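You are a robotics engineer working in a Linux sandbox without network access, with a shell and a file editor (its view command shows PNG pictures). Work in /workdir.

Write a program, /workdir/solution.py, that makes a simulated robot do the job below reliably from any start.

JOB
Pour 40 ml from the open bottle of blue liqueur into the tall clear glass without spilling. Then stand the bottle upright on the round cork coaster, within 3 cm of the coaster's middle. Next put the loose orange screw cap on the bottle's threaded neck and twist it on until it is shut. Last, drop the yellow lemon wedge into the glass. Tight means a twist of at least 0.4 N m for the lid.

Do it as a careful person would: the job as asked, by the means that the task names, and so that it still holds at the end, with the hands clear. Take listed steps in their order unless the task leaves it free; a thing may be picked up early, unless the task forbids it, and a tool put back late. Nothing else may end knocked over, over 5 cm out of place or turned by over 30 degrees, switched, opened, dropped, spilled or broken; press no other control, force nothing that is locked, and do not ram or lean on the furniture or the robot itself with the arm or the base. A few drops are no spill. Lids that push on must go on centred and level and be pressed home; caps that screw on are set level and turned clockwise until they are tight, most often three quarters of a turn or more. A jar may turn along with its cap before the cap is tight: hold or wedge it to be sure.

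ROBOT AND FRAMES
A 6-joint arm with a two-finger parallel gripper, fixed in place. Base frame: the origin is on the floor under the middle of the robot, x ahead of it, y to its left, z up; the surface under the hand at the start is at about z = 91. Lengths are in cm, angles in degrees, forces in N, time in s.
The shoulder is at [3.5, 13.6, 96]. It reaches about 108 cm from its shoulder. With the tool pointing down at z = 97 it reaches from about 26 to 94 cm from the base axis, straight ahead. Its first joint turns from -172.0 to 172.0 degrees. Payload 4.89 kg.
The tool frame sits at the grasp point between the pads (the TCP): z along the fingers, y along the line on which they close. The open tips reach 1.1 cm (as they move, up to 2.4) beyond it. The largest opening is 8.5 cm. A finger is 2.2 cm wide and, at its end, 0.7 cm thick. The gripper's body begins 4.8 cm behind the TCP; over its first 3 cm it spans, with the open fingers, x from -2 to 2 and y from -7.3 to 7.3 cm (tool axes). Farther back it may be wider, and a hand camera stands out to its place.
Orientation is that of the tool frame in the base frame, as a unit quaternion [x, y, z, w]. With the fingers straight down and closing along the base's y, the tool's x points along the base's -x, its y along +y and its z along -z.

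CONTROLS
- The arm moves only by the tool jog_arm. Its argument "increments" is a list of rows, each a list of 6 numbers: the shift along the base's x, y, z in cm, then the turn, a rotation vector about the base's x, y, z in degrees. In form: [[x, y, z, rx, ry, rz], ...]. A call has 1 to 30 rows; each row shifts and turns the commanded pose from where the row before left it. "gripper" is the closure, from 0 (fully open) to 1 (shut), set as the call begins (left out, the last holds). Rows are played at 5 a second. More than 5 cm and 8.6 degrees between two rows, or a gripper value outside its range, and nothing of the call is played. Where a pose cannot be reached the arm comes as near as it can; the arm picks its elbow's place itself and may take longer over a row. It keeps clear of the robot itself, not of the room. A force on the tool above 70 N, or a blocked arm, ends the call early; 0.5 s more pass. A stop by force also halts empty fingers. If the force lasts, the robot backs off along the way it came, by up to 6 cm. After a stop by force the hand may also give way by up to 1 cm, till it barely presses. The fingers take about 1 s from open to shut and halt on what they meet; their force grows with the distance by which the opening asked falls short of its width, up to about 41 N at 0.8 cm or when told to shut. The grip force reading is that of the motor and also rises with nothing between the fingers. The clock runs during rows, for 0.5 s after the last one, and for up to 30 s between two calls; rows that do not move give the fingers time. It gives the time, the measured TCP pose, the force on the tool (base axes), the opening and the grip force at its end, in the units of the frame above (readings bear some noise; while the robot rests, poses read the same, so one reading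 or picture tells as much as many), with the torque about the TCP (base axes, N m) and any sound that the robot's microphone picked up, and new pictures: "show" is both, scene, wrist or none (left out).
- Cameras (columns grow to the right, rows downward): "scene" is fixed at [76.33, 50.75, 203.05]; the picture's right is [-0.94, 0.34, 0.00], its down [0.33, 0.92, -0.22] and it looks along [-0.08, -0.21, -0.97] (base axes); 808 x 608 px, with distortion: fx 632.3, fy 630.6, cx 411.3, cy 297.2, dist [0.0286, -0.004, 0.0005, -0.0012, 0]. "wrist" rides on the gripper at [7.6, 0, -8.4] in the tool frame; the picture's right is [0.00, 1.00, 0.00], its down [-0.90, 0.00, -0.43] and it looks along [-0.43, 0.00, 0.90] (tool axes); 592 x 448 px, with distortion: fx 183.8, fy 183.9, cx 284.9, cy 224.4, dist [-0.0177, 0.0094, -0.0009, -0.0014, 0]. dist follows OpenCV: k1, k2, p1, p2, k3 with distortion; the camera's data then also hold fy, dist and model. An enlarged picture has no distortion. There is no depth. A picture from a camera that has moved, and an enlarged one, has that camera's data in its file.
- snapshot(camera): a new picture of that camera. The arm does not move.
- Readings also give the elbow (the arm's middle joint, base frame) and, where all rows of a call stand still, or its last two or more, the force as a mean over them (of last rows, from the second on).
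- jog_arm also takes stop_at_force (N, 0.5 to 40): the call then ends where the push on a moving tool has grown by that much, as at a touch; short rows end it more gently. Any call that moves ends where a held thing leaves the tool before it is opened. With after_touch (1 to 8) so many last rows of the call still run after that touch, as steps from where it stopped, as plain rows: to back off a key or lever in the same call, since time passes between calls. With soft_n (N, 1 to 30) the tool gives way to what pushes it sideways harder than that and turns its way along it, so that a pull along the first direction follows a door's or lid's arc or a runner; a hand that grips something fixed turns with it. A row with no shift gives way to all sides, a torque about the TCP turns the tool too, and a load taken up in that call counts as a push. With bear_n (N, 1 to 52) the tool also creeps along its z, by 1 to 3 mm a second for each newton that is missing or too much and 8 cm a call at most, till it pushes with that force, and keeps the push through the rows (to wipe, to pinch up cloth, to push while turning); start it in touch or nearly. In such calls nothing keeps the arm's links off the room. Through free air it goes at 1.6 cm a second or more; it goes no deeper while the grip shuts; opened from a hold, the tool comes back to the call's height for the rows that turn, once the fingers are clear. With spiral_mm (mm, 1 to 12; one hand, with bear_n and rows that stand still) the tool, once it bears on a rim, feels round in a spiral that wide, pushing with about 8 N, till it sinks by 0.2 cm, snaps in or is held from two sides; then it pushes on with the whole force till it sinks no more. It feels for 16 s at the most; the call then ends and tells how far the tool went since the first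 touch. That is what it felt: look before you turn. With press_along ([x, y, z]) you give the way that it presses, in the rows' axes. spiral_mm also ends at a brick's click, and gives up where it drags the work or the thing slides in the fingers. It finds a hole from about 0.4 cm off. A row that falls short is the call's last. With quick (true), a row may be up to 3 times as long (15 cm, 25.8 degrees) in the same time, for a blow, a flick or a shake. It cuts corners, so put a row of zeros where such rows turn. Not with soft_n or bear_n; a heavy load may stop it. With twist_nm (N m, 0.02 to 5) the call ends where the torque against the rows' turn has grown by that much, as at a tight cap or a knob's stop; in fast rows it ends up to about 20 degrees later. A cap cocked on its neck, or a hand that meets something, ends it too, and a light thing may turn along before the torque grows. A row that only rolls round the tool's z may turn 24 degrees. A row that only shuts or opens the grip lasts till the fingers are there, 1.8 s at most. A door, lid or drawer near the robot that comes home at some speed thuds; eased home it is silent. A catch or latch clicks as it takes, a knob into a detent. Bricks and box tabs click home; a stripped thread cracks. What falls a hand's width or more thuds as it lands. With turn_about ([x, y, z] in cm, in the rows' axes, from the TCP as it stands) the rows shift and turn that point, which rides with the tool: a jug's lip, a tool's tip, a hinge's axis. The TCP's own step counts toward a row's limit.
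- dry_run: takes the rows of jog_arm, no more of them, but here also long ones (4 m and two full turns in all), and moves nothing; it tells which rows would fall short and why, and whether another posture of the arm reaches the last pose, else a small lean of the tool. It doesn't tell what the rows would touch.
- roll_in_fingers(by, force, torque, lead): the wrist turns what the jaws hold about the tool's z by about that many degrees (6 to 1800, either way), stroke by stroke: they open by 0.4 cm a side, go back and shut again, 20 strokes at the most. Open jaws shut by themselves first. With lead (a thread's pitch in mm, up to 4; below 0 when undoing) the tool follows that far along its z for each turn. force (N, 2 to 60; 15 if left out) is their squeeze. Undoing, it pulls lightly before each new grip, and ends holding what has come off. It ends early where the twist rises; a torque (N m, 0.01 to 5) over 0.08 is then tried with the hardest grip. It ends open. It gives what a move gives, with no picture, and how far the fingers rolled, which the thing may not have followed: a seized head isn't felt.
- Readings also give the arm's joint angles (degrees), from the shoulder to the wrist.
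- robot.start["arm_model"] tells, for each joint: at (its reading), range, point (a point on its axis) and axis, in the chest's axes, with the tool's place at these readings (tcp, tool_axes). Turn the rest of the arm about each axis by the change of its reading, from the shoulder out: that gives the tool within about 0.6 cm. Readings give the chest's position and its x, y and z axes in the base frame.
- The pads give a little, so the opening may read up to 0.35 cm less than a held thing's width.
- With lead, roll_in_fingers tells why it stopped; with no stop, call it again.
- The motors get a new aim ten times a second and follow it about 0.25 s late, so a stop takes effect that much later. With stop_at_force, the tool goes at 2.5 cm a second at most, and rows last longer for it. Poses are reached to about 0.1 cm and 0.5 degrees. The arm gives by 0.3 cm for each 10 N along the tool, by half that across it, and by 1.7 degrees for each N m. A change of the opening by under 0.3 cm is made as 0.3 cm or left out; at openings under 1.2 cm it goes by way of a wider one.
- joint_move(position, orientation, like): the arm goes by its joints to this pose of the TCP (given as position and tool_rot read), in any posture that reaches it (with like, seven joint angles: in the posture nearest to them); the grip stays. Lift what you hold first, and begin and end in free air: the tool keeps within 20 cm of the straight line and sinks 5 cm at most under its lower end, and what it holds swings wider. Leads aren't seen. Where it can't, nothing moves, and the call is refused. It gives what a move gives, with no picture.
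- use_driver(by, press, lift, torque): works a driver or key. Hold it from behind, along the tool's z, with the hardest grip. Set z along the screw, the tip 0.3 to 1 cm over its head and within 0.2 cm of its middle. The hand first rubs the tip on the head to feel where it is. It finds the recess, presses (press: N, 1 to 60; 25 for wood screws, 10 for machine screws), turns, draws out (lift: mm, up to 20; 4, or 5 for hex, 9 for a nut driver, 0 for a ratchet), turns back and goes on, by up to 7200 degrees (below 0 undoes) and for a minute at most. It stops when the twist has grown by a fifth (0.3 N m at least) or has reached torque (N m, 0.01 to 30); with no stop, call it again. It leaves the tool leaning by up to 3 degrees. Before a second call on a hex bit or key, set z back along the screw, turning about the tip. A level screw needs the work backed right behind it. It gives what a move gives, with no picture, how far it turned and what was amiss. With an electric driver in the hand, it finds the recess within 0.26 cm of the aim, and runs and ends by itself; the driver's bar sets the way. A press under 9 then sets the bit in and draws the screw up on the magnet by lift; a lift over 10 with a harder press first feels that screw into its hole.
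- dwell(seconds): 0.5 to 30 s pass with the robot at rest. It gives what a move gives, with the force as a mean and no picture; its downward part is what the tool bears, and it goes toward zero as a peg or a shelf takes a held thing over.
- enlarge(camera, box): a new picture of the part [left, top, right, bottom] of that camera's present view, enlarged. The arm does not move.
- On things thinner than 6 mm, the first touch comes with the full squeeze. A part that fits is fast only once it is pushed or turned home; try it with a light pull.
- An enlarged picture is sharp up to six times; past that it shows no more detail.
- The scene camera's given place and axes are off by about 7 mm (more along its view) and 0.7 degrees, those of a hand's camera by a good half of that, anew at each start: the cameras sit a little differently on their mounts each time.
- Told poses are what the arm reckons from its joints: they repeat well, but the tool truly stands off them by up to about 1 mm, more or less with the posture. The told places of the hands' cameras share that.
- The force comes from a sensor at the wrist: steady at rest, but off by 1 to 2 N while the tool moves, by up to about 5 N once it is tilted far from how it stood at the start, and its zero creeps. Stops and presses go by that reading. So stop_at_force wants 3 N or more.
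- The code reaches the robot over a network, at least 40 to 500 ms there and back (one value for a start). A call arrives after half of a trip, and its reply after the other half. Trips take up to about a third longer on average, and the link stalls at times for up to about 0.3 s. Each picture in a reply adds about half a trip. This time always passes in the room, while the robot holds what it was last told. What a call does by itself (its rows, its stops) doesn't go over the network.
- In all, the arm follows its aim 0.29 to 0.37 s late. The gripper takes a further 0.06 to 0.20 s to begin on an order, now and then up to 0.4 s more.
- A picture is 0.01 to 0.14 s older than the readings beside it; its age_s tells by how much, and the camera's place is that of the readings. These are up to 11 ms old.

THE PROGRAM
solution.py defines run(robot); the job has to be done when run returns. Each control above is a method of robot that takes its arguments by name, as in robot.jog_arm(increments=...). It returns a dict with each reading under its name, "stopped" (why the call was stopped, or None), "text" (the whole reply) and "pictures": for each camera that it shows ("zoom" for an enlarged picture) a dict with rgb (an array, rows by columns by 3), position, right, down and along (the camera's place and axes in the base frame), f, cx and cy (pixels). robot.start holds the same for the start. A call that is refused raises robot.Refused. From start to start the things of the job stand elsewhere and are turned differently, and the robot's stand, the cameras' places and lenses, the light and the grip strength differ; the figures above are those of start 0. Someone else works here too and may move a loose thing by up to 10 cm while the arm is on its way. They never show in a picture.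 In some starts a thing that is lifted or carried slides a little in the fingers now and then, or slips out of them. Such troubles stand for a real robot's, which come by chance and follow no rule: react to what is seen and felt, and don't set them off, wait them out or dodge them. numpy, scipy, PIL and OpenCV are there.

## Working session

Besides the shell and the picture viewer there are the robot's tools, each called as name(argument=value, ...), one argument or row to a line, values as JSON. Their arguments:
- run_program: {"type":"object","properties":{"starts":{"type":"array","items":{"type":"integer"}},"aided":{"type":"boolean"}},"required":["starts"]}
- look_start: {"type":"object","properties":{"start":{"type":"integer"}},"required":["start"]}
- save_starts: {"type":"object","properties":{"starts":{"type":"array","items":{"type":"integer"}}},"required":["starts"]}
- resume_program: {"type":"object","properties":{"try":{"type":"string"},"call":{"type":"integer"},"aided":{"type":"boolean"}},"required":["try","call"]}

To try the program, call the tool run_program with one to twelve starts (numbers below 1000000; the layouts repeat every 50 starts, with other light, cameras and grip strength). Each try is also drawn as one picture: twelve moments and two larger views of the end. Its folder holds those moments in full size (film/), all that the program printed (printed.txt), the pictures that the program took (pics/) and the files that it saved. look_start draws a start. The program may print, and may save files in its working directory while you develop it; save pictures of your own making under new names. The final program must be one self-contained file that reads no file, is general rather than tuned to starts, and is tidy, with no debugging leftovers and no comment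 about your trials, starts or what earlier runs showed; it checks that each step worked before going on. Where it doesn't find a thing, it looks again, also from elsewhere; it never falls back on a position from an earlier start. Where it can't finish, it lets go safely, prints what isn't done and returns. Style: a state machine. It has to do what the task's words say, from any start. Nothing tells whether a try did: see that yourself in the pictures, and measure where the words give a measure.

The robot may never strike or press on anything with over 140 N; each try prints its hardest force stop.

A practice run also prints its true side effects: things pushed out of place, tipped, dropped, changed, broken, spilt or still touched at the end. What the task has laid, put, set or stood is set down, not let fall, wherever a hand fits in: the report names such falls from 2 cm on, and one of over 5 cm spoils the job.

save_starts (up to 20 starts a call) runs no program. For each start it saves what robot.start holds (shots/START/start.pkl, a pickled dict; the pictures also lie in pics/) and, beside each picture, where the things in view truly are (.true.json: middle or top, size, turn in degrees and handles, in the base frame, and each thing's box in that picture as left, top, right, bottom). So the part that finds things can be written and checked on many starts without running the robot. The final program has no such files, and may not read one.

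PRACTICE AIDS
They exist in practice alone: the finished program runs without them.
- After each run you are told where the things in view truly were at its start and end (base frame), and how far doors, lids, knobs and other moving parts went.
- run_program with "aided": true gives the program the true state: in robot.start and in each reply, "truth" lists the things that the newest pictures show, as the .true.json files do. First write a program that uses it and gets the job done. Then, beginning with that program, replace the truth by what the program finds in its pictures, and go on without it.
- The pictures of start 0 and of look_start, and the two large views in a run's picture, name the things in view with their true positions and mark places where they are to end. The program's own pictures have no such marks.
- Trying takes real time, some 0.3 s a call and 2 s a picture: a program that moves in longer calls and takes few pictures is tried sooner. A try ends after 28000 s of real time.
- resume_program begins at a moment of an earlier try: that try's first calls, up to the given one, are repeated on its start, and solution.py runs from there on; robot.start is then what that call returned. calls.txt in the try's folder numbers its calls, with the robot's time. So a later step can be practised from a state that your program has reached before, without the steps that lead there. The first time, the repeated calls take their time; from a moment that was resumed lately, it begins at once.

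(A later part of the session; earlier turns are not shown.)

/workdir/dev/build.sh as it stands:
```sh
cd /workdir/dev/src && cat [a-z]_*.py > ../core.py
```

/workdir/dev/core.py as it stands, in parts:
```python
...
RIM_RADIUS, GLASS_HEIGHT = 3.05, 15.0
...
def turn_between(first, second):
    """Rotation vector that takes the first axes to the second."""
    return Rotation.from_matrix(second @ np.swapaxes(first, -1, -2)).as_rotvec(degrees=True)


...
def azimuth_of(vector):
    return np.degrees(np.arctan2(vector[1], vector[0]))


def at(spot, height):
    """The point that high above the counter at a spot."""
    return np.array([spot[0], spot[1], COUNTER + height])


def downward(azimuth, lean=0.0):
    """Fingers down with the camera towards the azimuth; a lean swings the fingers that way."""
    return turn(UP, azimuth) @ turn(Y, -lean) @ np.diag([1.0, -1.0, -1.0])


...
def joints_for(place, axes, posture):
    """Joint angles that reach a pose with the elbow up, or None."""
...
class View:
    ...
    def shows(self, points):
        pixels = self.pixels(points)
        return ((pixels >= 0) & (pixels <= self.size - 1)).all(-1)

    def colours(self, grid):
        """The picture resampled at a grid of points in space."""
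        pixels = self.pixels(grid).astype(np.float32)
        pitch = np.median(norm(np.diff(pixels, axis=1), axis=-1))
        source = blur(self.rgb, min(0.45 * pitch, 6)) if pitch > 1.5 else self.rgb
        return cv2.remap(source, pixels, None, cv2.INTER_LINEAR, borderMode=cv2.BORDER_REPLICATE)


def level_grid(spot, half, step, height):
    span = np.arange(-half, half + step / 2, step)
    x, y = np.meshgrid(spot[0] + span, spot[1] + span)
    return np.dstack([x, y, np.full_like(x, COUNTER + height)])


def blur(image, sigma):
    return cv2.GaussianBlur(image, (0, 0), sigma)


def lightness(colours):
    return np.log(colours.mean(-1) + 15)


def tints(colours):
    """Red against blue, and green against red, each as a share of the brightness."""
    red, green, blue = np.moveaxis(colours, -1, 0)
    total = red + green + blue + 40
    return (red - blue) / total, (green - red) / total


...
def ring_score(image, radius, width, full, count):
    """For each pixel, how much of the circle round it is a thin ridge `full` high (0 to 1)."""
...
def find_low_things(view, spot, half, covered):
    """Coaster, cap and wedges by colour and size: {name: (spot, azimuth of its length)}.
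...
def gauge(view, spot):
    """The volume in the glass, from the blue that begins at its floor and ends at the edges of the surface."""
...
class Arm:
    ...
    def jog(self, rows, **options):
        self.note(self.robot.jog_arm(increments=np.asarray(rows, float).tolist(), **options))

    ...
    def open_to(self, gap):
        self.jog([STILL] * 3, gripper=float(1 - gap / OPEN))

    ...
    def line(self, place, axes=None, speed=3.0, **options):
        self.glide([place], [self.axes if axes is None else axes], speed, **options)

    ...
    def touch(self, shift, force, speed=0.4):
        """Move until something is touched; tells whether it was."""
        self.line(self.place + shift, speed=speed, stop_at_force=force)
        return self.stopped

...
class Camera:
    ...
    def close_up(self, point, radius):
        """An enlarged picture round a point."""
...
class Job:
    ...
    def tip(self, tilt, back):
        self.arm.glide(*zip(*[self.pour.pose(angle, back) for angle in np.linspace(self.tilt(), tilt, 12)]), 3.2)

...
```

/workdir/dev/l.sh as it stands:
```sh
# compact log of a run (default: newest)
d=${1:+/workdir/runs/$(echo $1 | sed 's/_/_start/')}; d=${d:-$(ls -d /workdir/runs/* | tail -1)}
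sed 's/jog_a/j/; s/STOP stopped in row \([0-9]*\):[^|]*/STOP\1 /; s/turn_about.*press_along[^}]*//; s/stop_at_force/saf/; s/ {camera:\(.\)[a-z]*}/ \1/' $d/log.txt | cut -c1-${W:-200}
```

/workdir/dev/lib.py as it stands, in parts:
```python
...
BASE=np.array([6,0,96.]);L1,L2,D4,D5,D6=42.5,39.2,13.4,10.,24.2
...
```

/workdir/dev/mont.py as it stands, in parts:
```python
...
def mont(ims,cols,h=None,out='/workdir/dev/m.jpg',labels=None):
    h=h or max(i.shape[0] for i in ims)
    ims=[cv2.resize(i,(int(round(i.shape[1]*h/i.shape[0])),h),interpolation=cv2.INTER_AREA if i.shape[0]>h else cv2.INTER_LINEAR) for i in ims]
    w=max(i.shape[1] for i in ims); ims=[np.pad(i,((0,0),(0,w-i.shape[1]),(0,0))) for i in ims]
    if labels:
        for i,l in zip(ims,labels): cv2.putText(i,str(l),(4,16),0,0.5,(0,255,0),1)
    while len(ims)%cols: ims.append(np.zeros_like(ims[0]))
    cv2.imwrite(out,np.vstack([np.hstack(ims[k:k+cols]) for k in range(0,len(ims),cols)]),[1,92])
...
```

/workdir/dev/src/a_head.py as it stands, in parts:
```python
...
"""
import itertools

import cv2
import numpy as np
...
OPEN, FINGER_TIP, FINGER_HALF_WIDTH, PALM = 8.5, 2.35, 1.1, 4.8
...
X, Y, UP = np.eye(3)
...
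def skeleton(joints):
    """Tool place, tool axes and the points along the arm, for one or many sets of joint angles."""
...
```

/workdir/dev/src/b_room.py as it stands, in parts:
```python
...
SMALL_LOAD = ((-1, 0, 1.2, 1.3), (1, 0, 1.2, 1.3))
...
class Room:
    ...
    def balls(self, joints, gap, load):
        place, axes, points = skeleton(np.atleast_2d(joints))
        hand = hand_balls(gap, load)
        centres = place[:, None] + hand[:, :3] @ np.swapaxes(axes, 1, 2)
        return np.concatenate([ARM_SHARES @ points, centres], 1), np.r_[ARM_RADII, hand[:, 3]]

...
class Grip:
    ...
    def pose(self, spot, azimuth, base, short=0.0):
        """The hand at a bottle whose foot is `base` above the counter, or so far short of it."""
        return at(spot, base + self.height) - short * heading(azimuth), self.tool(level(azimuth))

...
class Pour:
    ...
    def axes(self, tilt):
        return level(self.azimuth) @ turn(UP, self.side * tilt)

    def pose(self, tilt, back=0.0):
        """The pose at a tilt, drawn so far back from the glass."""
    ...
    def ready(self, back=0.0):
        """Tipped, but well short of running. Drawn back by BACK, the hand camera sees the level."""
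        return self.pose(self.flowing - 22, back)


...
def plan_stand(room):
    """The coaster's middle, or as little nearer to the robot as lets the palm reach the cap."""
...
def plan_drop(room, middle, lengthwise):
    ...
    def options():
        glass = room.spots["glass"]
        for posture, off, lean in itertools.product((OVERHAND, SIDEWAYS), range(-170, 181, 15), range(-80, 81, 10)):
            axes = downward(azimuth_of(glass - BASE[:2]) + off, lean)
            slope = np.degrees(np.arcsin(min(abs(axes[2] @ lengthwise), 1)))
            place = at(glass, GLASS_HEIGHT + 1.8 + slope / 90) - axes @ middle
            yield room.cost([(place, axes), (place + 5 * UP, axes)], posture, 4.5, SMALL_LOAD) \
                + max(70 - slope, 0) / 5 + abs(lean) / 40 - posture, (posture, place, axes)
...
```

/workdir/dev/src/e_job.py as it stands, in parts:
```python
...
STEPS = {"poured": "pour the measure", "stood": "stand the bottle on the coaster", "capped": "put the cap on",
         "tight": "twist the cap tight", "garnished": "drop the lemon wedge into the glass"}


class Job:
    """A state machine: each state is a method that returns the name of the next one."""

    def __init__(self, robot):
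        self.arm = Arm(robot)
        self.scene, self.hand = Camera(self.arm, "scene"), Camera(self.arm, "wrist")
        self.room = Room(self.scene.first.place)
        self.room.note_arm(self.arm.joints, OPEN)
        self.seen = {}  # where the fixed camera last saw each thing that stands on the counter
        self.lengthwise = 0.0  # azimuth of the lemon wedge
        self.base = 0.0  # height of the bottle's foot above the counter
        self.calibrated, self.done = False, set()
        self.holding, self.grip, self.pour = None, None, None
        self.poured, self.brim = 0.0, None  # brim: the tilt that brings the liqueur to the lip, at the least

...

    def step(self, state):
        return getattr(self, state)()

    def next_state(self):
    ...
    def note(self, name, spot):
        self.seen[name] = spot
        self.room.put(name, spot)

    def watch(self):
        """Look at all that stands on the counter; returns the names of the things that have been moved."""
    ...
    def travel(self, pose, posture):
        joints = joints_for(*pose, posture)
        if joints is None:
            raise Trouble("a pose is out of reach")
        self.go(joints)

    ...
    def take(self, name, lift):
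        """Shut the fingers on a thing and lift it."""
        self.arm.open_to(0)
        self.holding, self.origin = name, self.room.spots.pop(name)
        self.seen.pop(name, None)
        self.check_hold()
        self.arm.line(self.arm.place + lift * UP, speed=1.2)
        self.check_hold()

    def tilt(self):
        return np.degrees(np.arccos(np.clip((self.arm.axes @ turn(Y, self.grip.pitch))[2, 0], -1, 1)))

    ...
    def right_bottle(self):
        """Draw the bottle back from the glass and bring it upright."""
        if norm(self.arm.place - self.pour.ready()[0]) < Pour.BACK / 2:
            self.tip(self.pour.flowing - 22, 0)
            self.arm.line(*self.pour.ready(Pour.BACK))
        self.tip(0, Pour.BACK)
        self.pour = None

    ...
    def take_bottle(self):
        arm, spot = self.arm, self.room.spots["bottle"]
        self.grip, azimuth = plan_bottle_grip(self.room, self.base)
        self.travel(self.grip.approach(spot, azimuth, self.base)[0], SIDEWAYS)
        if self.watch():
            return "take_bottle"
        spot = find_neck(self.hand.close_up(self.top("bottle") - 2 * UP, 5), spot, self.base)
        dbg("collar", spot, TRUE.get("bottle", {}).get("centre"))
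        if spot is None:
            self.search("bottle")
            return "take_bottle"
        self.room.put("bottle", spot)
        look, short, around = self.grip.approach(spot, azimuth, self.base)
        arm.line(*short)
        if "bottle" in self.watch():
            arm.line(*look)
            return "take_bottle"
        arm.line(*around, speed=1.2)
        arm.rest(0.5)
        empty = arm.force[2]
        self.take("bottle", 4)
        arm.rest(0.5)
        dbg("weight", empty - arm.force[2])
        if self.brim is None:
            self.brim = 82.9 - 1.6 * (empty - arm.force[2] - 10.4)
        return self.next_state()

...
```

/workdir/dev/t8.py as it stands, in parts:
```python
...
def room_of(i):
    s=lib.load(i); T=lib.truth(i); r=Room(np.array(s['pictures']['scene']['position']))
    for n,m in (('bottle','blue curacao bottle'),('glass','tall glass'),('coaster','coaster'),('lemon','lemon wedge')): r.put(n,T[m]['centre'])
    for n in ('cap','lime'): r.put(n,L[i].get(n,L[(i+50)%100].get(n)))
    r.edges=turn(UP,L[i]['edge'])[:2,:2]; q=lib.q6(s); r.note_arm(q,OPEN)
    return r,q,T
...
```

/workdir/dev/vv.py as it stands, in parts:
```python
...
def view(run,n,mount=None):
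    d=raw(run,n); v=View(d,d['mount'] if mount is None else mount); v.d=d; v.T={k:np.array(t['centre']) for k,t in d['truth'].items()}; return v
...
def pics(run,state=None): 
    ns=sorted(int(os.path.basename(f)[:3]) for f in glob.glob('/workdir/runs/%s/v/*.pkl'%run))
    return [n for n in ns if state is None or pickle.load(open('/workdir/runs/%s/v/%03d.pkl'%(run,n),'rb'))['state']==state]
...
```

View /workdir/shots/7/pics/000_scene.png

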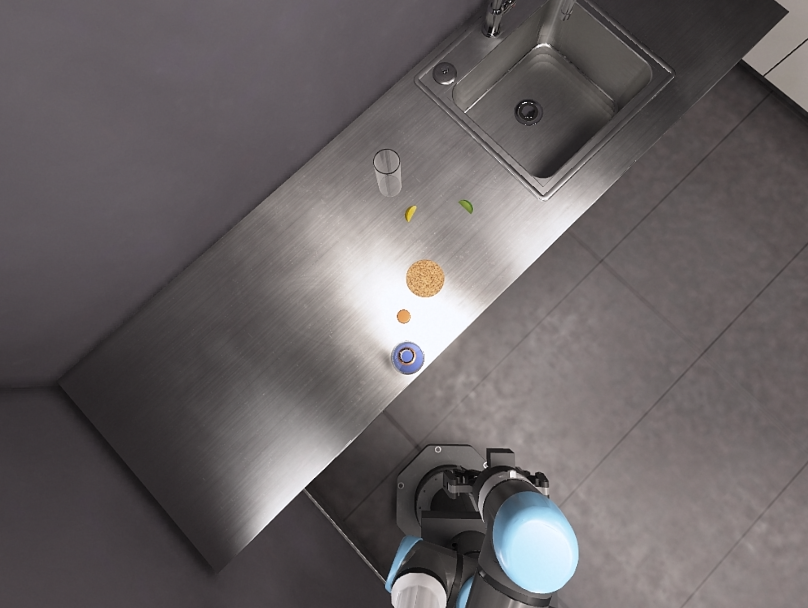

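```bash
cd /workdir/dev; cat > s1.py <<'E'
from t8 import *
r,q,T=room_of(7); r.put('bottle',plan_stand(r)); del r.spots['cap']; print(r.spots)
def who(j,gap,load):
    c,rad=r.balls(j,gap,load); c=c[0]; best=[]
    for n,s in r.spots.items():
        for R,H in POSTS[n]:
            b=norm(c[:,:2]-s,axis=1)-R; a=c[:,2]-COUNTER-H; g=np.where((b>0)&(a>0),np.hypot(a,b),np.maximum(a,b))-rad; best.append((round(g.min(),1),n,int(g.argmin())))
    g=c[:,2]-COUNTER-rad; best.append((round(g.min(),1),'counter',int(g.argmin())))
    return [tuple(map(str,b)) for b in sorted(best)[:2]]
lem=r.spots.pop('lemon')
glass=r.spots['glass']
for lean in (50,60,70,80,90):
    for off in range(25,65,5):
        ax=downward(azimuth_of(glass-BASE[:2])+off,lean); place=at(glass,17)-ax@[0,0,1.5]
        j=joints_for(place,ax,1)
        if j is not None and off>=35: print(lean,off,j,who(j,4.5,SMALL_LOAD))
print(len(ARM_RADII))
E
python s1.py
```

```text
{'bottle': array([78.1, 13. ]), 'glass': array([103.3,  22.7]), 'coaster': array([78.1, 13. ]), 'lemon': array([96. , 17.4]), 'lime': array([97.7,  2.3])}
50 35 [ -3.7  58.5  31.  125.9  53.  140.8] [('-1.9', 'bottle', '13'), ('0.1', 'bottle', '13')]
50 40 [ -4.3  61.   25.3 118.9  49.8 134.8] [('-0.5', 'bottle', '13'), ('0.1', 'glass', '31')]
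50 45 [ -4.9  65.   16.6 109.9  46.9 128.3] [('0.1', 'glass', '31'), ('0.8', 'bottle', '13')]
60 35 [ -5.1  57.4  40.3 143.8  46.1 146.2] [('-1.9', 'bottle', '13'), ('-1.6', 'bottle', '13')]
60 40 [ -5.8  59.2  36.  137.   42.1 140.3] [('-0.4', 'bottle', '13'), ('-0.1', 'bottle', '13')]
60 45 [ -6.5  61.6  30.4 128.6  38.5 133.5] [('-0.0', 'glass', '31'), ('1.1', 'bottle', '13')]
60 50 [ -7.   64.9  22.6 118.   35.5 125.9] [('-0.0', 'glass', '31'), ('2.1', 'counter', '0')]
60 55 [ -7.3  72.    6.7 102.1  33.  117.4] [('-0.0', 'glass', '31'), ('1.1', 'counter', '0')]
70 35 [ -6.2  59.9  43.4 161.3  40.3 154.6] [('-1.1', 'bottle', '13'), ('-0.1', 'bottle', '13')]
70 40 [ -7.   61.7  39.3 154.8  35.5 149.3] [('-0.1', 'glass', '31'), ('0.4', 'bottle', '13')]
70 45 [ -7.6  63.6  34.6 146.6  31.  142.8] [('-0.1', 'glass', '31'), ('1.8', 'bottle', '13')]
70 50 [ -8.2  65.8  28.9 136.1  27.1 134.7] [('-0.1', 'glass', '31'), ('2.0', 'counter', '0')]
70 55 [ -8.5  68.8  21.  122.2  23.9 124.7] [('-0.1', 'glass', '31'), ('1.6', 'counter', '0')]
80 35 [ -6.8  65.6  40.1 178.7  36.3 166.1] [('-0.2', 'glass', '31'), ('0.6', 'bottle', '13')]
80 40 [ -7.7  68.1  34.8 173.   30.7 162.7] [('-0.2', 'glass', '31'), ('1.7', 'counter', '0')]
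80 45 [ -8.4  71.   28.6 165.8  25.4 158.2] [('-0.2', 'glass', '31'), ('1.3', 'counter', '0')]
80 50 [ -8.9  74.   21.8 156.   20.5 151.8] [('-0.2', 'glass', '31'), ('0.8', 'counter', '0')]
80 55 [ -9.3  76.8  14.8 142.5  16.  142.1] [('-0.2', 'glass', '31'), ('0.4', 'counter', '0')]
80 60 [ -9.5  79.3   6.8 122.   12.4 126.5] [('-0.2', 'glass', '31'), ('0.1', 'counter', '0')]
16
```

```bash
cd /workdir/dev; python - <<'E'
p='src/b_room.py'; s=open(p).read()
s=s.replace("""range(-170, 181, 15), range(-80, 81, 10)):""","""range(-170, 181, 10), range(-80, 81, 10)):""")
s=s.replace("""posture, 4.5, SMALL_LOAD) \\
                + max(70""","""posture, 4.5) \\
                + max(70""")
open(p,'w').write(s)
p='src/e_job.py'; s=open(p).read()
a=s.index("        self.holding, self.grip, self.pour = None, None, None"); b=s.index("    def step(self")
s=s[:a]+'''        self.holding, self.origin, self.taken = None, None, None  # the held thing, its spot and the pose it was taken in
        self.grip, self.pour = None, None
        self.poured, self.brim = 0.0, None  # brim: the tilt that brings the liqueur to the lip, at the least
        self.cap, self.lean = None, 0  # the cap's foot in the tool frame, and the lean of the fingers on it
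        self.wedge = None  # the wedge's middle and length in the tool frame

    def run(self, state):
        visits = Counter()
        while state:
            visits[state] += 1
            if visits[state] > MOST_VISITS.get(state, 6):
                state = "give_up"
            try:
                state = self.step(state)
            except (Trouble, self.arm.robot.Refused) as trouble:
                print(f"{state}: {trouble}")
                dbg("TROUBLE", trouble)
                state = None if state == "give_up" else "recover"
        undone = [words for step, words in STEPS.items() if step not in self.done]
        print("Not done: " + "; ".join(undone) if undone else f"Done, with {self.poured:.0f} ml in the glass.")

'''+s[b:]
s=s.replace('''class Job:
''','''MOST_VISITS = {"line_up": 16, "dose": 10}


class Job:
''').replace('''into the glass"}


MOST_VISITS''','''into the glass"}
MOST_VISITS''')
s=s.replace('''        self.holding, self.origin = name, self.room.spots.pop(name)
''','''        self.holding, self.origin, self.taken = name, self.room.spots.pop(name), self.arm.joints
''')
s=s.replace('''    def tilt(self):''','''    def put_back(self):
        """Set the held thing down where it was taken, and draw the hand back."""
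        arm, (place, axes, _) = self.arm, skeleton(self.taken)
        self.travel((place + 4 * UP, axes), np.sign(self.taken[4]))
        arm.touch(-5 * UP, 6)
        arm.open_to(min(arm.gap + 2.5, OPEN))
        self.note(self.holding, self.origin)
        self.holding = None
        arm.line(arm.place - 7.5 * axes[:, 2], speed=1.5)

    def tilt(self):''')
s=s.replace('''        self.watch()
        return self.next_state()

''','''        self.watch()
        return self.next_state()

    def give_up(self):
        if self.pour:
            self.right_bottle()
        if self.holding:
            self.put_back()

''')
open(p,'w').write(s)
p='src/a_head.py'; s=open(p).read()
s=s.replace("import itertools\n","import itertools\nfrom collections import Counter\n")
open(p,'w').write(s)
E
sh build.sh; python t8.py 7; cat > ../solution.py <<'E'
import sys; sys.path.insert(0,'/workdir/dev')
import wrap
def run(robot): wrap.run(robot)
E
```

```text
7 cal 7 5/0 h0 |B 12 0 -24 3/0 |P 32 1 h0 3/0 |S 0 4/0 |C 1 -10 160 4/0 1/0 |L 1 7 54 3/0 |D 1 0 2/0 t3
```

run_program(
  starts=[4],
  aided=true,
)

```text
start 4: the program ran to its end; ended at 277 s after 114 calls; force stops 0; side effects: none; picture: runs/037_start4/film.png
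truly, at the start (base frame, cm): blue curacao bottle middle [47.6, 31.2, 105.9], turned 5.0 degrees; tall glass middle [91.5, 37.2, 98.5], turned 91.0 degrees; coaster middle [65.0, 44.1, 91.3], turned -9.0 degrees; lemon wedge middle [68.3, 30.2, 91.9], turned 37.0 degrees
truly, at the end (base frame, cm): blue curacao bottle middle [70.5, 43.1, 106.5], turned -32.0 degrees; tall glass middle [91.5, 37.2, 98.5], turned 91.0 degrees; coaster middle [71.1, 43.2, 91.3], turned -16.0 degrees; lid middle [70.5, 43.1, 120.5], turned -93.0 degrees; lime wedge middle [97.9, 12.9, 91.9], turned -135.0 degrees
truly, parts that move: top bar sink unit drawer slides from 0 (shut) to 475 (open) mm: 0 at the start, 0 to 0 on the way, 0 at the end
Done, with 44 ml in the glass.
```

```bash
cd /workdir; cat > dev/s.sh <<'E'
# short log: states, debug lines, stops, truth changes of interest
for d in ${@:-$(ls -d /workdir/runs/* | tail -1)}; do case $d in /*) ;; *) d=/workdir/runs/$(echo $d | sed 's/_/_start/');; esac; echo "== $d"
grep -E '^STATE|^   >|STOP|reach|REFUSED|heard|Error|line [0-9]' $d/log.txt | sed 's/jog_a/j/; s/STOP stopped in row \([0-9]*\):[^|]*/STOP\1 /; s/turn_about.*press_along[^}]*//; s/stop_at_force/saf/; s/^STATE \(.*\) call /@\1 /; s/np.float64//g; s/\([0-9]\.[0-9][0-9][0-9]\)[0-9]*/\1/g; s/^ *//' | cut -c1-${W:-170} | awk '/^@/{printf "%s%s",(p?" ":""),$0; p=1; next}{if(p)printf " "; print; p=0}END{print ""}'
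done
E
sh dev/s.sh
```

```text
== /workdir/runs/037_start4
@survey 0 @calibrate 0 > search coaster
> found coaster [70.63 43.77] [71.1, 43.2, 91.3]
@calibrate 8 > mount [ 0.23  0.21  0.22 -0.35  0.19  0.17] [71.05 43.21] 0.013 [71.1, 43.2, 91.3]
> search coaster
> found coaster [70.63 43.77] [71.1, 43.2, 91.3]
@take_bottle 21 > collar [47.49 31.21] [47.6, 31.2, 105.9]
> weight 10.21
@aim 33 @line_up 36 > line up [91.13 37.09] [91.5, 37.2, 98.5] [-0.23 -0.   -0.26]
@dose 38 > gauge 1.44 2.04 floor 0.080 far 0.168 light -0.202
> DOSE tilt 85.07 brim 83.20 wait 14 seconds 4.00 predicted 30.7 got 13.3 volume 13.3 past 1.01
@line_up 42 > line up [91.14 37.1 ] [91.5, 37.2, 98.5] [0. 0. 0.]
@dose 44 > gauge 1.42 2.94 floor 0.082 far 0.157 light -0.176
> DOSE tilt 85.41 brim 84.35 wait 20 seconds 5.30 predicted 17.4 got 23.5 volume 36.7 past 1.32
@line_up 48 > line up [91.16 37.11] [91.5, 37.2, 98.5] [-0.05  0.    0.02]
@dose 50 > gauge 1.38 3.20 floor 0.078 far 0.157 light -0.156
> DOSE tilt 85.36 brim 84.62 wait 2 seconds 1.60 predicted 3.9 got 7.7 volume 44.4 past 1.18
@stand_bottle 55 > coaster [71.14 43.18] [71.1, 43.2, 91.3]
#58 j17 {saf:6} t125.9 p[71.0,43.22,103.58] F[-1.7,-1.5,-12.5] T[0.38,-1.01,0.14] g7.23 STOP14 |bottle 71.2,43.3,106.5 y41 t0
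> collar [70.92 43.24] [71.0, 43.3, 106.5]
@take_cap 62 > cap [64.17 14.91] [64.3, 14.9, 92.2]
@set_cap 72 > collar [70.94 43.35] [71.0, 43.3, 106.5] cap [ 70.91  43.21 124.43] [70.86 43.35] [70.9, 43.3, 125.6]
#77 j15 {saf:5} t168.4 p[70.81,42.89,124.49] F[0.7,0.4,1.2] T[0.0,-0.01,0.01] g3.41 STOP7 |cap 70.9,43.5,122.6 y-66 t1
> sunk [ 0.08 -0.02  0.04] -20 120
> sunk [0.16 0.13 1.87]
@tighten_cap 80 #85 j10 {saf:6} t194.0 p[70.89,43.27,117.09] F[-0.1,-0.7,0.6] T[0.09,0.01,0.01] g8.53 STOP6 
#86 j30 {bear_n:25,twist_nm:0.18} t200.4 p[70.9,43.24,116.9] F[0.4,-0.5,3.8] T[-0.02,0.04,-0.06] g8.53 STOP28 |cap 70.8,43.2,120.5 y-6 t0
> twists [(0.31), (0.35), (0.41), (0.5), (0.52)] proud -0.130 rel 61.0
@take_lemon 95 > lemon [68.   29.91] -141.762 [68.3, 30.2, 91.9] 37.0 4.5
@drop_lemon 102 > glass None [91.5, 37.2, 98.5]
> search glass
> found glass [91.17 37.1 ] [91.5, 37.2, 98.5]
#111 j3 {gripper:0.5} t271.8 p[89.85,36.23,109.17] F[-0.92,-1.26,-4.65] T[0.26,-0.64,0.13] g4.37 heard: thud  |lemon 90.6,36.5,93.4 y60 t106
@finish 114
```

```bash
cd /workdir; W=150 sh dev/l.sh | sed -n '/STATE aim/,/STATE stand_b/p' | grep -v '^STATE\|gauge\|line up'; cd dev; python -c "
from vv import *
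print([(s,pics('037_start4',s)) for s in ('line_up','dose','take_cap','set_cap','take_lemon','drop_lemon')])"
```

```text
  #34 j13 t68.0 p[75.1,18.74,107.74] F[-2.6,-1.4,-16.5] T[-0.22,-0.98,0.32] g7.23  |bottle 75.2,18.7,110.7 y7 t0
  #35 snaps s 
  #36 j15 t72.5 p[75.08,18.81,107.79] F[-1.8,-1.6,-16.2] T[0.0,-0.96,0.34] g7.23  |bottle 75.2,21.4,109.1 y3 t63
  #37 j9 t75.2 p[91.14,18.7,107.83] F[-2.0,-2.3,-16.4] T[-0.04,-0.99,0.45] g7.23  |bottle 91.3,21.3,109.1 y3 t63
  #38 enlar s 
  #39 j8 t78.3 p[90.92,18.94,107.74] F[-2.1,-2.2,-16.5] T[-0.13,-0.99,0.44] g7.23  |bottle 91.1,21.8,108.0 y-1 t85
  #40 j21 t83.5 p[90.96,18.92,107.73] F[-1.9,-2.0,-16.6] T[-0.04,-1.02,0.41] g7.23  |bottle 91.2,21.5,109.1 y2 t63
  #41 j9 t86.2 p[75.0,18.98,107.85] F[-1.3,-2.2,-16.4] T[-0.01,-1.0,0.45] g7.23  |bottle 75.2,21.6,109.2 y2 t63
  #42 enlar w 
   > DOSE tilt 85.07 brim 83.20 wait 14 seconds 4.00 predicted 30.7 got 13.3 volume 13.3 past 1.01
  #43 j9 t89.6 p[90.96,18.89,107.77] F[-1.5,-1.8,-16.4] T[-0.02,-1.01,0.37] g7.23  |bottle 91.2,21.5,109.1 y2 t63
  #44 enlar s 
  #45 j8 t92.7 p[90.97,18.9,107.94] F[-1.7,-2.1,-16.8] T[-0.12,-1.05,0.42] g7.23  |bottle 91.2,21.8,108.2 y-1 t85
  #46 j27 t99.2 p[91.02,18.9,107.87] F[-1.8,-2.3,-16.0] T[-0.01,-0.97,0.46] g7.23  |bottle 91.2,21.5,109.2 y2 t64
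  #47 j9 t101.9 p[74.96,18.98,107.81] F[-2.1,-2.0,-16.3] T[0.01,-1.0,0.4] g7.23  |bottle 75.1,21.6,109.1 y2 t63
  #48 enlar w 
   > DOSE tilt 85.41 brim 84.35 wait 20 seconds 5.30 predicted 17.4 got 23.5 volume 36.7 past 1.32
  #49 j9 t105.2 p[90.98,18.92,107.81] F[-2.2,-2.0,-16.8] T[-0.03,-1.1,0.41] g7.23  |bottle 91.2,21.5,109.1 y2 t63
  #50 enlar s 
  #51 j7 t108.0 p[91.02,18.88,107.83] F[-1.7,-2.1,-16.0] T[-0.14,-0.98,0.45] g7.23  |bottle 91.2,21.8,108.1 y-1 t85
  #52 j9 t110.8 p[91.03,18.91,107.72] F[-2.0,-2.2,-16.1] T[-0.02,-1.0,0.42] g7.23  |bottle 91.2,21.5,109.0 y2 t64
  #53 j9 t113.6 p[74.97,19.03,107.82] F[-1.1,-2.5,-16.1] T[-0.01,-0.98,0.48] g7.23  |bottle 75.2,21.6,109.1 y2 t63
  #54 enlar w 
   > DOSE tilt 85.36 brim 84.62 wait 2 seconds 1.60 predicted 3.9 got 7.7 volume 44.4 past 1.18
  #55 j15 t118.0 p[75.0,19.1,107.82] F[-2.3,-2.0,-15.9] T[-0.2,-0.97,0.4] g7.23  |bottle 75.2,19.1,110.7 y7 t1
[('line_up', [38, 44, 50]), ('dose', [42, 48, 54]), ('take_cap', [67, 72]), ('set_cap', [74]), ('take_lemon', [98]), ('drop_lemon', [105, 106, 108, 114])]
```

```bash
cd /workdir/dev; python vv.py 4 300 037_4:38,42,48,54,72,74,98,105,106,108,114
```

```text
(no output)
```

View /workdir/dev/m.jpg

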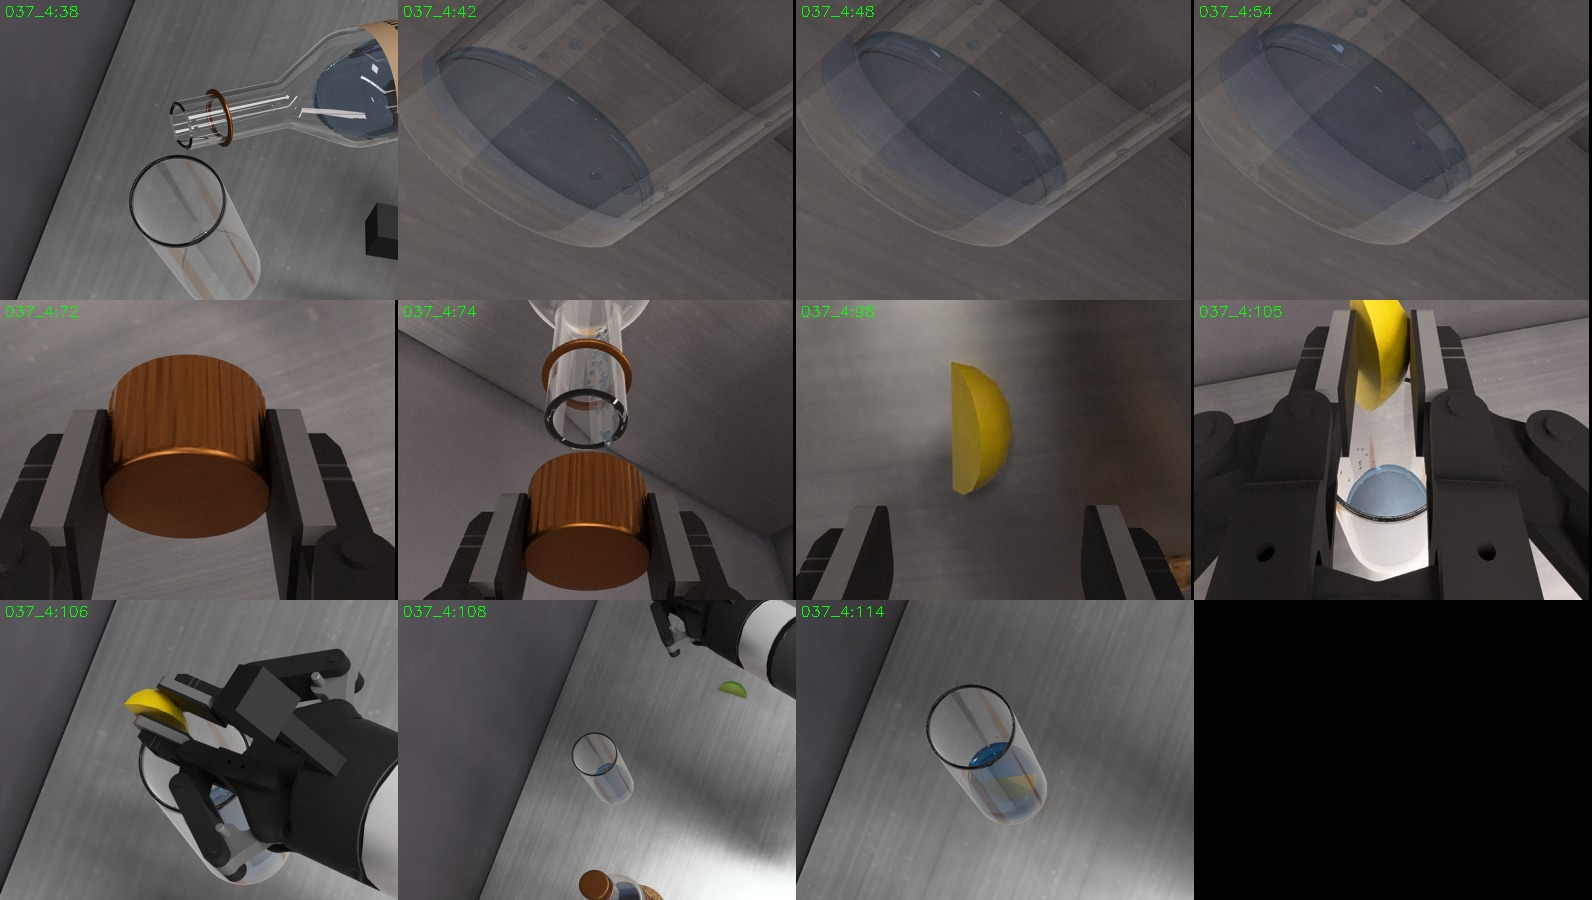

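```bash
cd /workdir; W=170 sh dev/l.sh | sed -n '1,14p'; W=170 sh dev/l.sh | sed -n '/STATE tighten/,/STATE take_l/p'
```

```text
STATE survey call 0
STATE calibrate call 0
  #1 j16 t6.2 p[67.37,42.25,111.97] F[-0.3,0.1,0.0] T[-0.03,-0.05,0.01] g8.53  |cap 64.3,14.9,92.2 y-135 t0
  #2 snaps w 
  #3 j4 t8.4 p[67.32,42.24,112.0] F[-0.3,0.2,0.0] T[-0.04,-0.04,0.0] g8.53 
  #4 enlar w 
  #5 j8 t11.4 p[64.88,43.96,98.0] F[0.1,-0.3,0.3] T[0.06,0.01,0.01] g8.53  |coaster 67.9,43.7,91.3 y-8 t0
  #6 enlar w  |coaster 71.1,43.2,91.3 y-9 t0
   > search coaster
  #7 j15 t16.1 p[38.0,30.64,131.04] F[0.4,0.0,0.3] T[0.0,0.06,-0.02] g8.53 
  #8 enlar s 
   > found coaster [70.63 43.77] [71.1, 43.2, 91.3]
STATE calibrate call 8
  #9 j12 t20.3 p[70.16,36.22,111.99] F[0.0,0.0,0.2] T[-0.01,0.0,0.01] g8.53  |lime 97.9,12.9,91.9 y-135 t0
STATE tighten_cap call 80
  #81 j18 t183.5 p[70.65,43.4,123.18] F[0.1,-0.5,0.0] T[0.05,0.01,0.02] g8.53 
  #82 j18 t188.1 p[70.95,43.35,124.37] F[-0.1,-0.3,-0.7] T[0.05,-0.05,0.0] g8.53 
  #83 j6 t190.3 p[70.94,43.43,117.45] F[-0.2,-1.1,0.5] T[0.16,-0.02,0.0] g8.53 
  #84 j4 t192.1 p[70.97,43.31,117.55] F[-0.1,-0.1,0.6] T[0.0,-0.02,0.0] g8.53 
  #85 j10 {saf:6} t194.0 p[70.89,43.27,117.09] F[-0.1,-0.7,0.6] T[0.09,0.01,0.01] g8.53 STOP6 
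  #86 j30 {bear_n:25,twist_nm:0.18} t200.4 p[70.9,43.24,116.9] F[0.4,-0.5,3.8] T[-0.02,0.04,-0.06] g8.53 STOP28 |cap 70.8,43.2,120.5 y-6 t0
  #87 j10 {bear_n:52} t203.3 p[70.62,43.06,116.85] F[3.27,0.97,40.63] T[-0.11,0.4,0.0] g8.53  |bottle 70.6,43.1,106.5 y36 t1 |cap 70.5,43.0,120.5 y-6 t1
  #88 j13 t206.9 p[70.59,42.84,116.81] F[3.1,-3.2,65.0] T[-0.07,0.47,0.31] g8.53  |bottle 70.5,42.8,106.5 y26 t0 |cap 70.4,42.8,120.5 y-22 t1
  #89 j13 t210.5 p[70.47,42.9,116.78] F[-3.7,-4.3,62.6] T[0.0,0.3,0.35] g8.53  |bottle 70.3,42.8,106.5 y13 t0 |cap 70.3,42.9,120.5 y-40 t0
  #90 j13 t214.1 p[70.44,43.06,116.78] F[-2.3,1.8,63.1] T[-0.21,0.43,0.41] g8.53  |bottle 70.3,43.1,106.5 y1 t0 |coaster 71.0,43.2,91.3 y-12 t0 |cap 70.3,43.1,120.5 y-57 
  #91 j13 t217.6 p[70.51,43.01,116.77] F[-1.5,-1.5,61.3] T[0.09,0.38,0.5] g8.53  |bottle 70.4,43.1,106.5 y-13 t0 |cap 70.4,43.1,120.5 y-74 t0
  #92 j13 t221.2 p[70.48,43.0,116.77] F[0.6,-0.5,61.1] T[-0.04,0.4,0.52] g8.53  |bottle 70.4,43.0,106.5 y-30 t0 |coaster 71.1,43.1,91.3 y-16 t0 |cap 70.4,43.1,120.5 y-91 
   > twists [np.float64(0.31), np.float64(0.35), np.float64(0.41), np.float64(0.5), np.float64(0.52)] proud -0.13000000000000966 rel 61.0
  #93 j5 t223.2 p[70.82,43.18,116.91] F[-1.2,-0.9,8.5] T[0.04,0.08,-0.02] g8.53  |cap 70.8,43.3,120.5 y-93 t1
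  #94 j5 t225.1 p[70.92,43.19,117.03] F[0.0,-0.3,0.6] T[0.05,-0.01,-0.01] g8.53  |cap 70.5,43.1,120.5 y-93 t0
  #95 j6 t227.3 p[70.92,43.35,124.4] F[-0.1,-0.3,-0.4] T[0.05,-0.04,-0.02] g8.53 
STATE take_lemon call 95
```

```bash
cd /workdir; cat > solution.py <<'E'
import sys; sys.path.insert(0,'/workdir/dev')
import wrap, numpy as np
def hook(c,job,P):
    def dose(self):
        arm,pour=self.arm,self.pour
        for T,wait in ((85.0,0),(85.0,0),(85.0,10),(85.0,10),(85.0,0),(85.0,20),(85.0,20),(86.0,0),(86.0,0),(86,5),(86.0,10),(86.0,20),(87,0),(87,0)):
            arm.line(*pour.ready())
            self.tip(T,0); began,tilt=arm.time,self.tilt()
            places,axes=map(np.array,zip(*[pour.pose(tilt-b) for b in (0,1.5,4,8,13,17,20,22)]))
            arm.jog([c.STILL]*wait+np.hstack([np.diff(places,axis=0),c.turn_between(axes[:-1],axes[1:])]).tolist())
            s=arm.time-began-1.2
            arm.line(*pour.ready(16))
            v=c.gauge(self.hand.close_up(c.at(pour.glass,2.9),4.3),pour.glass)
            c.dbg('D',round(tilt,2),wait,round(s,2),round(v,1))
            if v>98: break
    c.Job.dose=dose
def run(robot): wrap.run(robot,resume=('037_start4',38),hook=hook)
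E
```

```text
(no output)
```

resume_program(
  try="037_start4",
  call=38,
  aided=true,
)

```text
start 4: the program ran to its end; ended at 248 s after 70 calls; force stops 0; side effects: spare blue tipped; spare blue is still touched; picture: runs/038_start4/film.png
truly, at the start (base frame, cm): blue curacao bottle middle [47.6, 31.2, 105.9], turned 5.0 degrees; tall glass middle [91.5, 37.2, 98.5], turned 91.0 degrees; coaster middle [65.0, 44.1, 91.3], turned -9.0 degrees; lemon wedge middle [68.3, 30.2, 91.9], turned 37.0 degrees
truly, at the end (base frame, cm): blue curacao bottle middle [75.2, 21.5, 109.1], turned 2.0 degrees; tall glass middle [91.5, 37.2, 98.5], turned 91.0 degrees; coaster middle [71.1, 43.2, 91.3], turned -9.0 degrees; lemon wedge middle [68.3, 30.2, 91.9], turned 37.0 degrees; lime wedge middle [97.9, 12.9, 91.9], turned -135.0 degrees
truly, parts that move: top bar sink unit drawer slides from 0 (shut) to 475 (open) mm: 0 at the start, 0 to 0 on the way, 0 at the end; second bar sink unit drawer slides from 0 (shut) to 475 (open) mm: 0 at the start, 0 to 0 on the way, 0 at the end
Not done: pour the measure; stand the bottle on the coaster; put the cap on; twist the cap tight; drop the lemon wedge into the glass
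```

```bash
cd /workdir; sh dev/s.sh | grep -v "^> gauge"
```

```text
== /workdir/runs/038_start4
@dose 38 > gauge 1.42 1.90 floor 0.072 far 0.157 light -0.230
> D 85.07 0 1.2 10.2
> D 84.67 0 1.2 11.7
> D 84.9 10 3.2 17.9
> D 84.96 10 3.3 21.9
> D 84.61 0 1.2 23.0
> D 85.19 20 5.2 31.6
> D 85.13 20 5.2 36.2
> D 86.1 0 1.2 47.0
> D 85.76 0 1.2 54.1
> D 85.99 5 2.2 58.2
> D 85.93 10 3.1 64.3
> D 85.76 20 5.1 71.4
> D 86.96 0 1.1 82.2
> D 86.85 0 1.2 88.3
```

```bash
cd /workdir/dev; W=150 sh l.sh | grep -v "gauge\|enlar" | sed -n '2,22p' | cut -c1-110; cat > s2.py <<'E'
import numpy as np
from scipy.optimize import least_squares
np.set_printoptions(precision=2,suppress=True,linewidth=200)
A=[(85.07,1.2,10.2),(84.67,1.2,11.7),(84.9,3.2,17.9),(84.96,3.3,21.9),(84.61,1.2,23.0),(85.19,5.2,31.6),(85.13,5.2,36.2),(86.1,1.2,47),(85.76,1.2,54.1),(85.99,2.2,58.2),(85.93,3.1,64.3),(85.76,5.1,71.4),(86.96,1.1,82.2),(86.85,1.2,88.3)]
B=[(85.07,4.0,13.3),(85.41,5.3,36.7),(85.36,1.6,44.4)]
D=[]
for S in (A,B):
    v=0
    for T,s,w in S: D.append((T,s,v,w-v)); v=w
D=np.array(D)
def sim(p,ex):
    b,m,F,t0,surge=p; T,s,v,_=D.T; v=v.copy(); v0=v.copy()
    for k in range(100):
        t=(k+.5)/100*(s+t0)
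        v+=F*np.maximum(T+surge*np.exp(-t/0.5)-b-v/m,0)**ex*(s+t0)/100
    return v-v0
for ex in (1,1.5,2.5):
  for fix in (0,1):
    r=least_squares(lambda p:np.r_[sim(p,ex)-D[:,3],100*p[4]*fix],[84,45,4,0.5,0.2]); print(ex,r.x,np.std(r.fun[:-1]).round(2),r.fun[:-1].round(1))
E
python s2.py
```

```text
  #39 j4 t77.8 p[90.9,18.94,107.74] F[-2.2,-2.0,-16.7] T[-0.04,-1.03,0.42] g7.23 
  #40 j7 t80.1 p[91.02,18.92,107.79] F[-1.7,-2.3,-16.8] T[-0.12,-1.04,0.46] g7.23  |bottle 91.2,21.8,108.1 y-1
  #41 j7 t82.5 p[90.97,18.82,107.8] F[-1.6,-2.2,-15.9] T[-0.02,-0.91,0.43] g7.23  |bottle 91.2,21.4,109.1 y2 t
  #42 j9 t85.3 p[75.04,19.05,107.9] F[-1.9,-1.8,-16.4] T[-0.02,-1.0,0.39] g7.23  |bottle 75.3,21.6,109.2 y2 t6
   > D 85.07 0 1.2 10.2
  #44 j9 t88.5 p[90.99,18.89,107.67] F[-2.2,-2.5,-16.5] T[-0.03,-1.01,0.48] g7.23  |bottle 91.2,21.5,109.0 y2 
  #45 j7 t90.8 p[91.02,18.92,107.84] F[-1.7,-2.1,-17.0] T[-0.11,-1.04,0.42] g7.23  |bottle 91.2,21.8,108.1 y-1
  #46 j7 t93.2 p[91.0,18.83,107.82] F[-2.0,-2.1,-16.2] T[-0.03,-0.96,0.43] g7.23  |bottle 91.2,21.4,109.1 y2 t
  #47 j9 t96.0 p[74.95,19.02,107.88] F[-1.7,-1.9,-16.7] T[-0.02,-1.04,0.39] g7.23  |bottle 75.2,21.6,109.2 y2 
   > D 84.67 0 1.2 11.7
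  #49 j9 t99.2 p[91.0,18.89,107.75] F[-2.2,-2.0,-16.7] T[-0.03,-1.03,0.41] g7.23  |bottle 91.2,21.5,109.1 y2 t
  #50 j7 t101.5 p[90.98,18.91,107.84] F[-2.1,-2.0,-16.4] T[-0.13,-0.99,0.41] g7.23  |bottle 91.2,21.8,108.1 y-
  #51 j17 t105.9 p[90.99,18.91,107.82] F[-1.7,-2.1,-15.7] T[-0.01,-0.92,0.42] g7.23  |bottle 91.2,21.5,109.1 y
  #52 j9 t108.7 p[74.94,18.95,107.87] F[-1.4,-2.2,-16.8] T[-0.02,-1.07,0.44] g7.23  |bottle 75.1,21.5,109.2 y2
   > D 84.9 10 3.2 17.9
  #54 j9 t111.9 p[91.0,18.91,107.68] F[-1.9,-1.8,-16.8] T[-0.04,-1.05,0.39] g7.23  |bottle 91.2,21.5,109.0 y2 
  #55 j7 t114.3 p[90.99,18.92,107.88] F[-1.8,-1.9,-16.1] T[-0.12,-0.95,0.4] g7.23  |bottle 91.2,21.8,108.2 y-1
  #56 j17 t118.8 p[91.0,18.85,107.86] F[-2.3,-2.0,-16.2] T[-0.02,-0.99,0.42] g7.23  |bottle 91.2,21.4,109.2 y2
  #57 j9 t121.6 p[75.01,19.05,107.87] F[-1.5,-2.1,-16.4] T[0.0,-1.01,0.42] g7.23  |bottle 75.2,21.6,109.2 y2 t
   > D 84.96 10 3.3 21.9
  #59 j9 t124.8 p[90.95,18.88,107.73] F[-2.3,-1.7,-16.1] T[-0.03,-0.96,0.38] g7.23  |bottle 91.2,21.4,109.1 y2
1 [84.28 48.61  4.92  0.66  0.5 ] 2.22 [-2.6  1.   0.6  1.9 -0.6  1.6  0.5 -0.8 -1.8  4.2  1.8 -3.  -0.1  2.3  2.  -3.8 -3.5]
1 [84.22 47.89  4.49  1.04  0.  ] 2.22 [-2.5  0.6  0.6  1.9 -1.1  1.8  0.7 -0.6 -2.   3.9  1.5 -3.   0.1  2.2  2.  -3.8 -3.8]
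1.5 [84.09 46.5   4.48  0.35  0.65] 2.13 [-2.3  1.2  0.6  1.9 -0.2  1.3  0.7 -0.4 -2.1  3.7  1.  -3.1  0.2  1.9  2.4 -3.6 -3.6]
1.5 [83.97 45.64  3.52  1.03  0.  ] 2.14 [-2.2  0.9  0.7  2.  -0.6  1.6  1.1 -0.2 -2.4  3.4  0.8 -2.9  0.4  1.7  2.4 -3.8 -3.9]
2.5 [83.68 45.01  2.04  0.1   0.71] 2.09 [-2.1  1.2  0.6  1.9  0.1  1.2  1.  -0.  -2.4  3.2  0.6 -2.9  0.5  1.5  2.6 -3.6 -3.8]
2.5 [83.49 44.39  1.41  0.97  0.  ] 2.1 [-2.   1.   0.7  1.9 -0.2  1.5  1.3  0.1 -2.7  2.9  0.4 -2.7  0.6  1.3  2.6 -3.7 -4.1]
```

```bash
cd /workdir/dev; cat > s1.py <<'E'
from vv import *
import glob,os
ims=[]
for run in [os.path.basename(d) for d in sorted(glob.glob('/workdir/runs/031*')+glob.glob('/workdir/runs/037*'))]:
  for n in pics(run,'drop_lemon')+pics(run,'line_up')[:1]:
    v=view(run,n); g=v.T['glass'][:2]; step=0.07
    grid=level_grid(g,7,step,GLASS_HEIGHT); light=blur(lightness(v.colours(grid)),0.09/step)
    sc=ring_score(-light,RIM_RADIUS/step,0.45/step,0.06,40)*v.shows(grid); d=norm(grid[...,:2]-g,axis=-1)
    near=sc*(d<1); k=np.unravel_index(near.argmax(),sc.shape)
    print(run,n,'wrist' if v.place[2]<160 else 'scene','%.2f'%near.max(),grid[k][:2]-g,'elsewhere %.2f'%(sc*(d>1.3)*(d<4)).max())
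E
python s1.py
```

```text
031_start1 147 wrist 0.49 [-0.35  0.42] elsewhere 0.34
031_start1 148 scene 0.77 [-0.07  0.  ] elsewhere 0.37
031_start1 153 wrist 0.50 [-0.56  0.56] elsewhere 0.31
031_start1 155 scene 0.93 [-0.07  0.  ] elsewhere 0.30
031_start2 156 wrist 0.87 [-0.07  0.28] elsewhere 0.23
031_start2 157 scene 0.24 [-0.07 -0.49] elsewhere 0.41
031_start2 162 wrist 0.84 [-0.21  0.21] elsewhere 0.23
031_start2 164 scene 1.00 [0.07 0.28] elsewhere 0.28
031_start3 171 wrist 0.88 [-0.14 -0.28] elsewhere 0.30
031_start3 172 scene 0.81 [ 0.   -0.14] elsewhere 0.37
031_start3 177 wrist 0.75 [-0.14 -0.35] elsewhere 0.26
031_start3 179 scene 1.00 [-0.07 -0.07] elsewhere 0.26
037_start4 105 wrist 0.40 [-0.14 -0.28] elsewhere 0.35
037_start4 106 scene 0.53 [-0.28  0.  ] elsewhere 0.33
037_start4 108 scene 1.00 [-0.28 -0.14] elsewhere 0.28
037_start4 114 scene 0.97 [-0.35 -0.14] elsewhere 0.27
037_start4 38 scene 1.00 [-0.42 -0.14] elsewhere 0.33
```

```bash
cd /workdir/dev; cat > s1.py <<'E'
from vv import *
ims=[]
for run,ns in (('031_start1',(148,155)),('031_start2',(164,)),('031_start3',(172,179)),('037_start4',(108,114))):
  for n in ns:
    v=view(run,n); g=v.T['glass'][:2]; step=0.08
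    grid=level_grid(g,6,step,2.8); C=v.colours(grid); warm,leaf=(t-np.median(t) for t in tints(C)); y=blur(warm+leaf,0.4/step); d=norm(grid[...,:2]-g,axis=-1)
    print(run,n,'%.3f'%y[d<2.6].max(), find_low_things(v,g,14,[]))
    ims+=[C[:,:,::-1].clip(0,255).astype(np.uint8)]
mont(ims,7,220)
E
python s1.py
```

```text
031_start1 148 0.079 {'lime': (array([82.39, -1.98]), np.float64(52.772908859010506)), 'lemon': (array([73.74,  1.19]), np.float64(122.20037730563087))}
031_start1 155 0.167 {'lime': (array([69.31,  3.3 ]), np.float64(81.72176263509556))}
031_start2 164 0.044 {}
031_start3 172 -0.004 {'lemon': (array([80.04, 22.14]), np.float64(79.3135764555221))}
031_start3 179 0.086 {}
037_start4 108 0.005 {'cap': (array([78.78, 46.67]), np.float64(86.8088036682811))}
037_start4 114 0.057 {}
```

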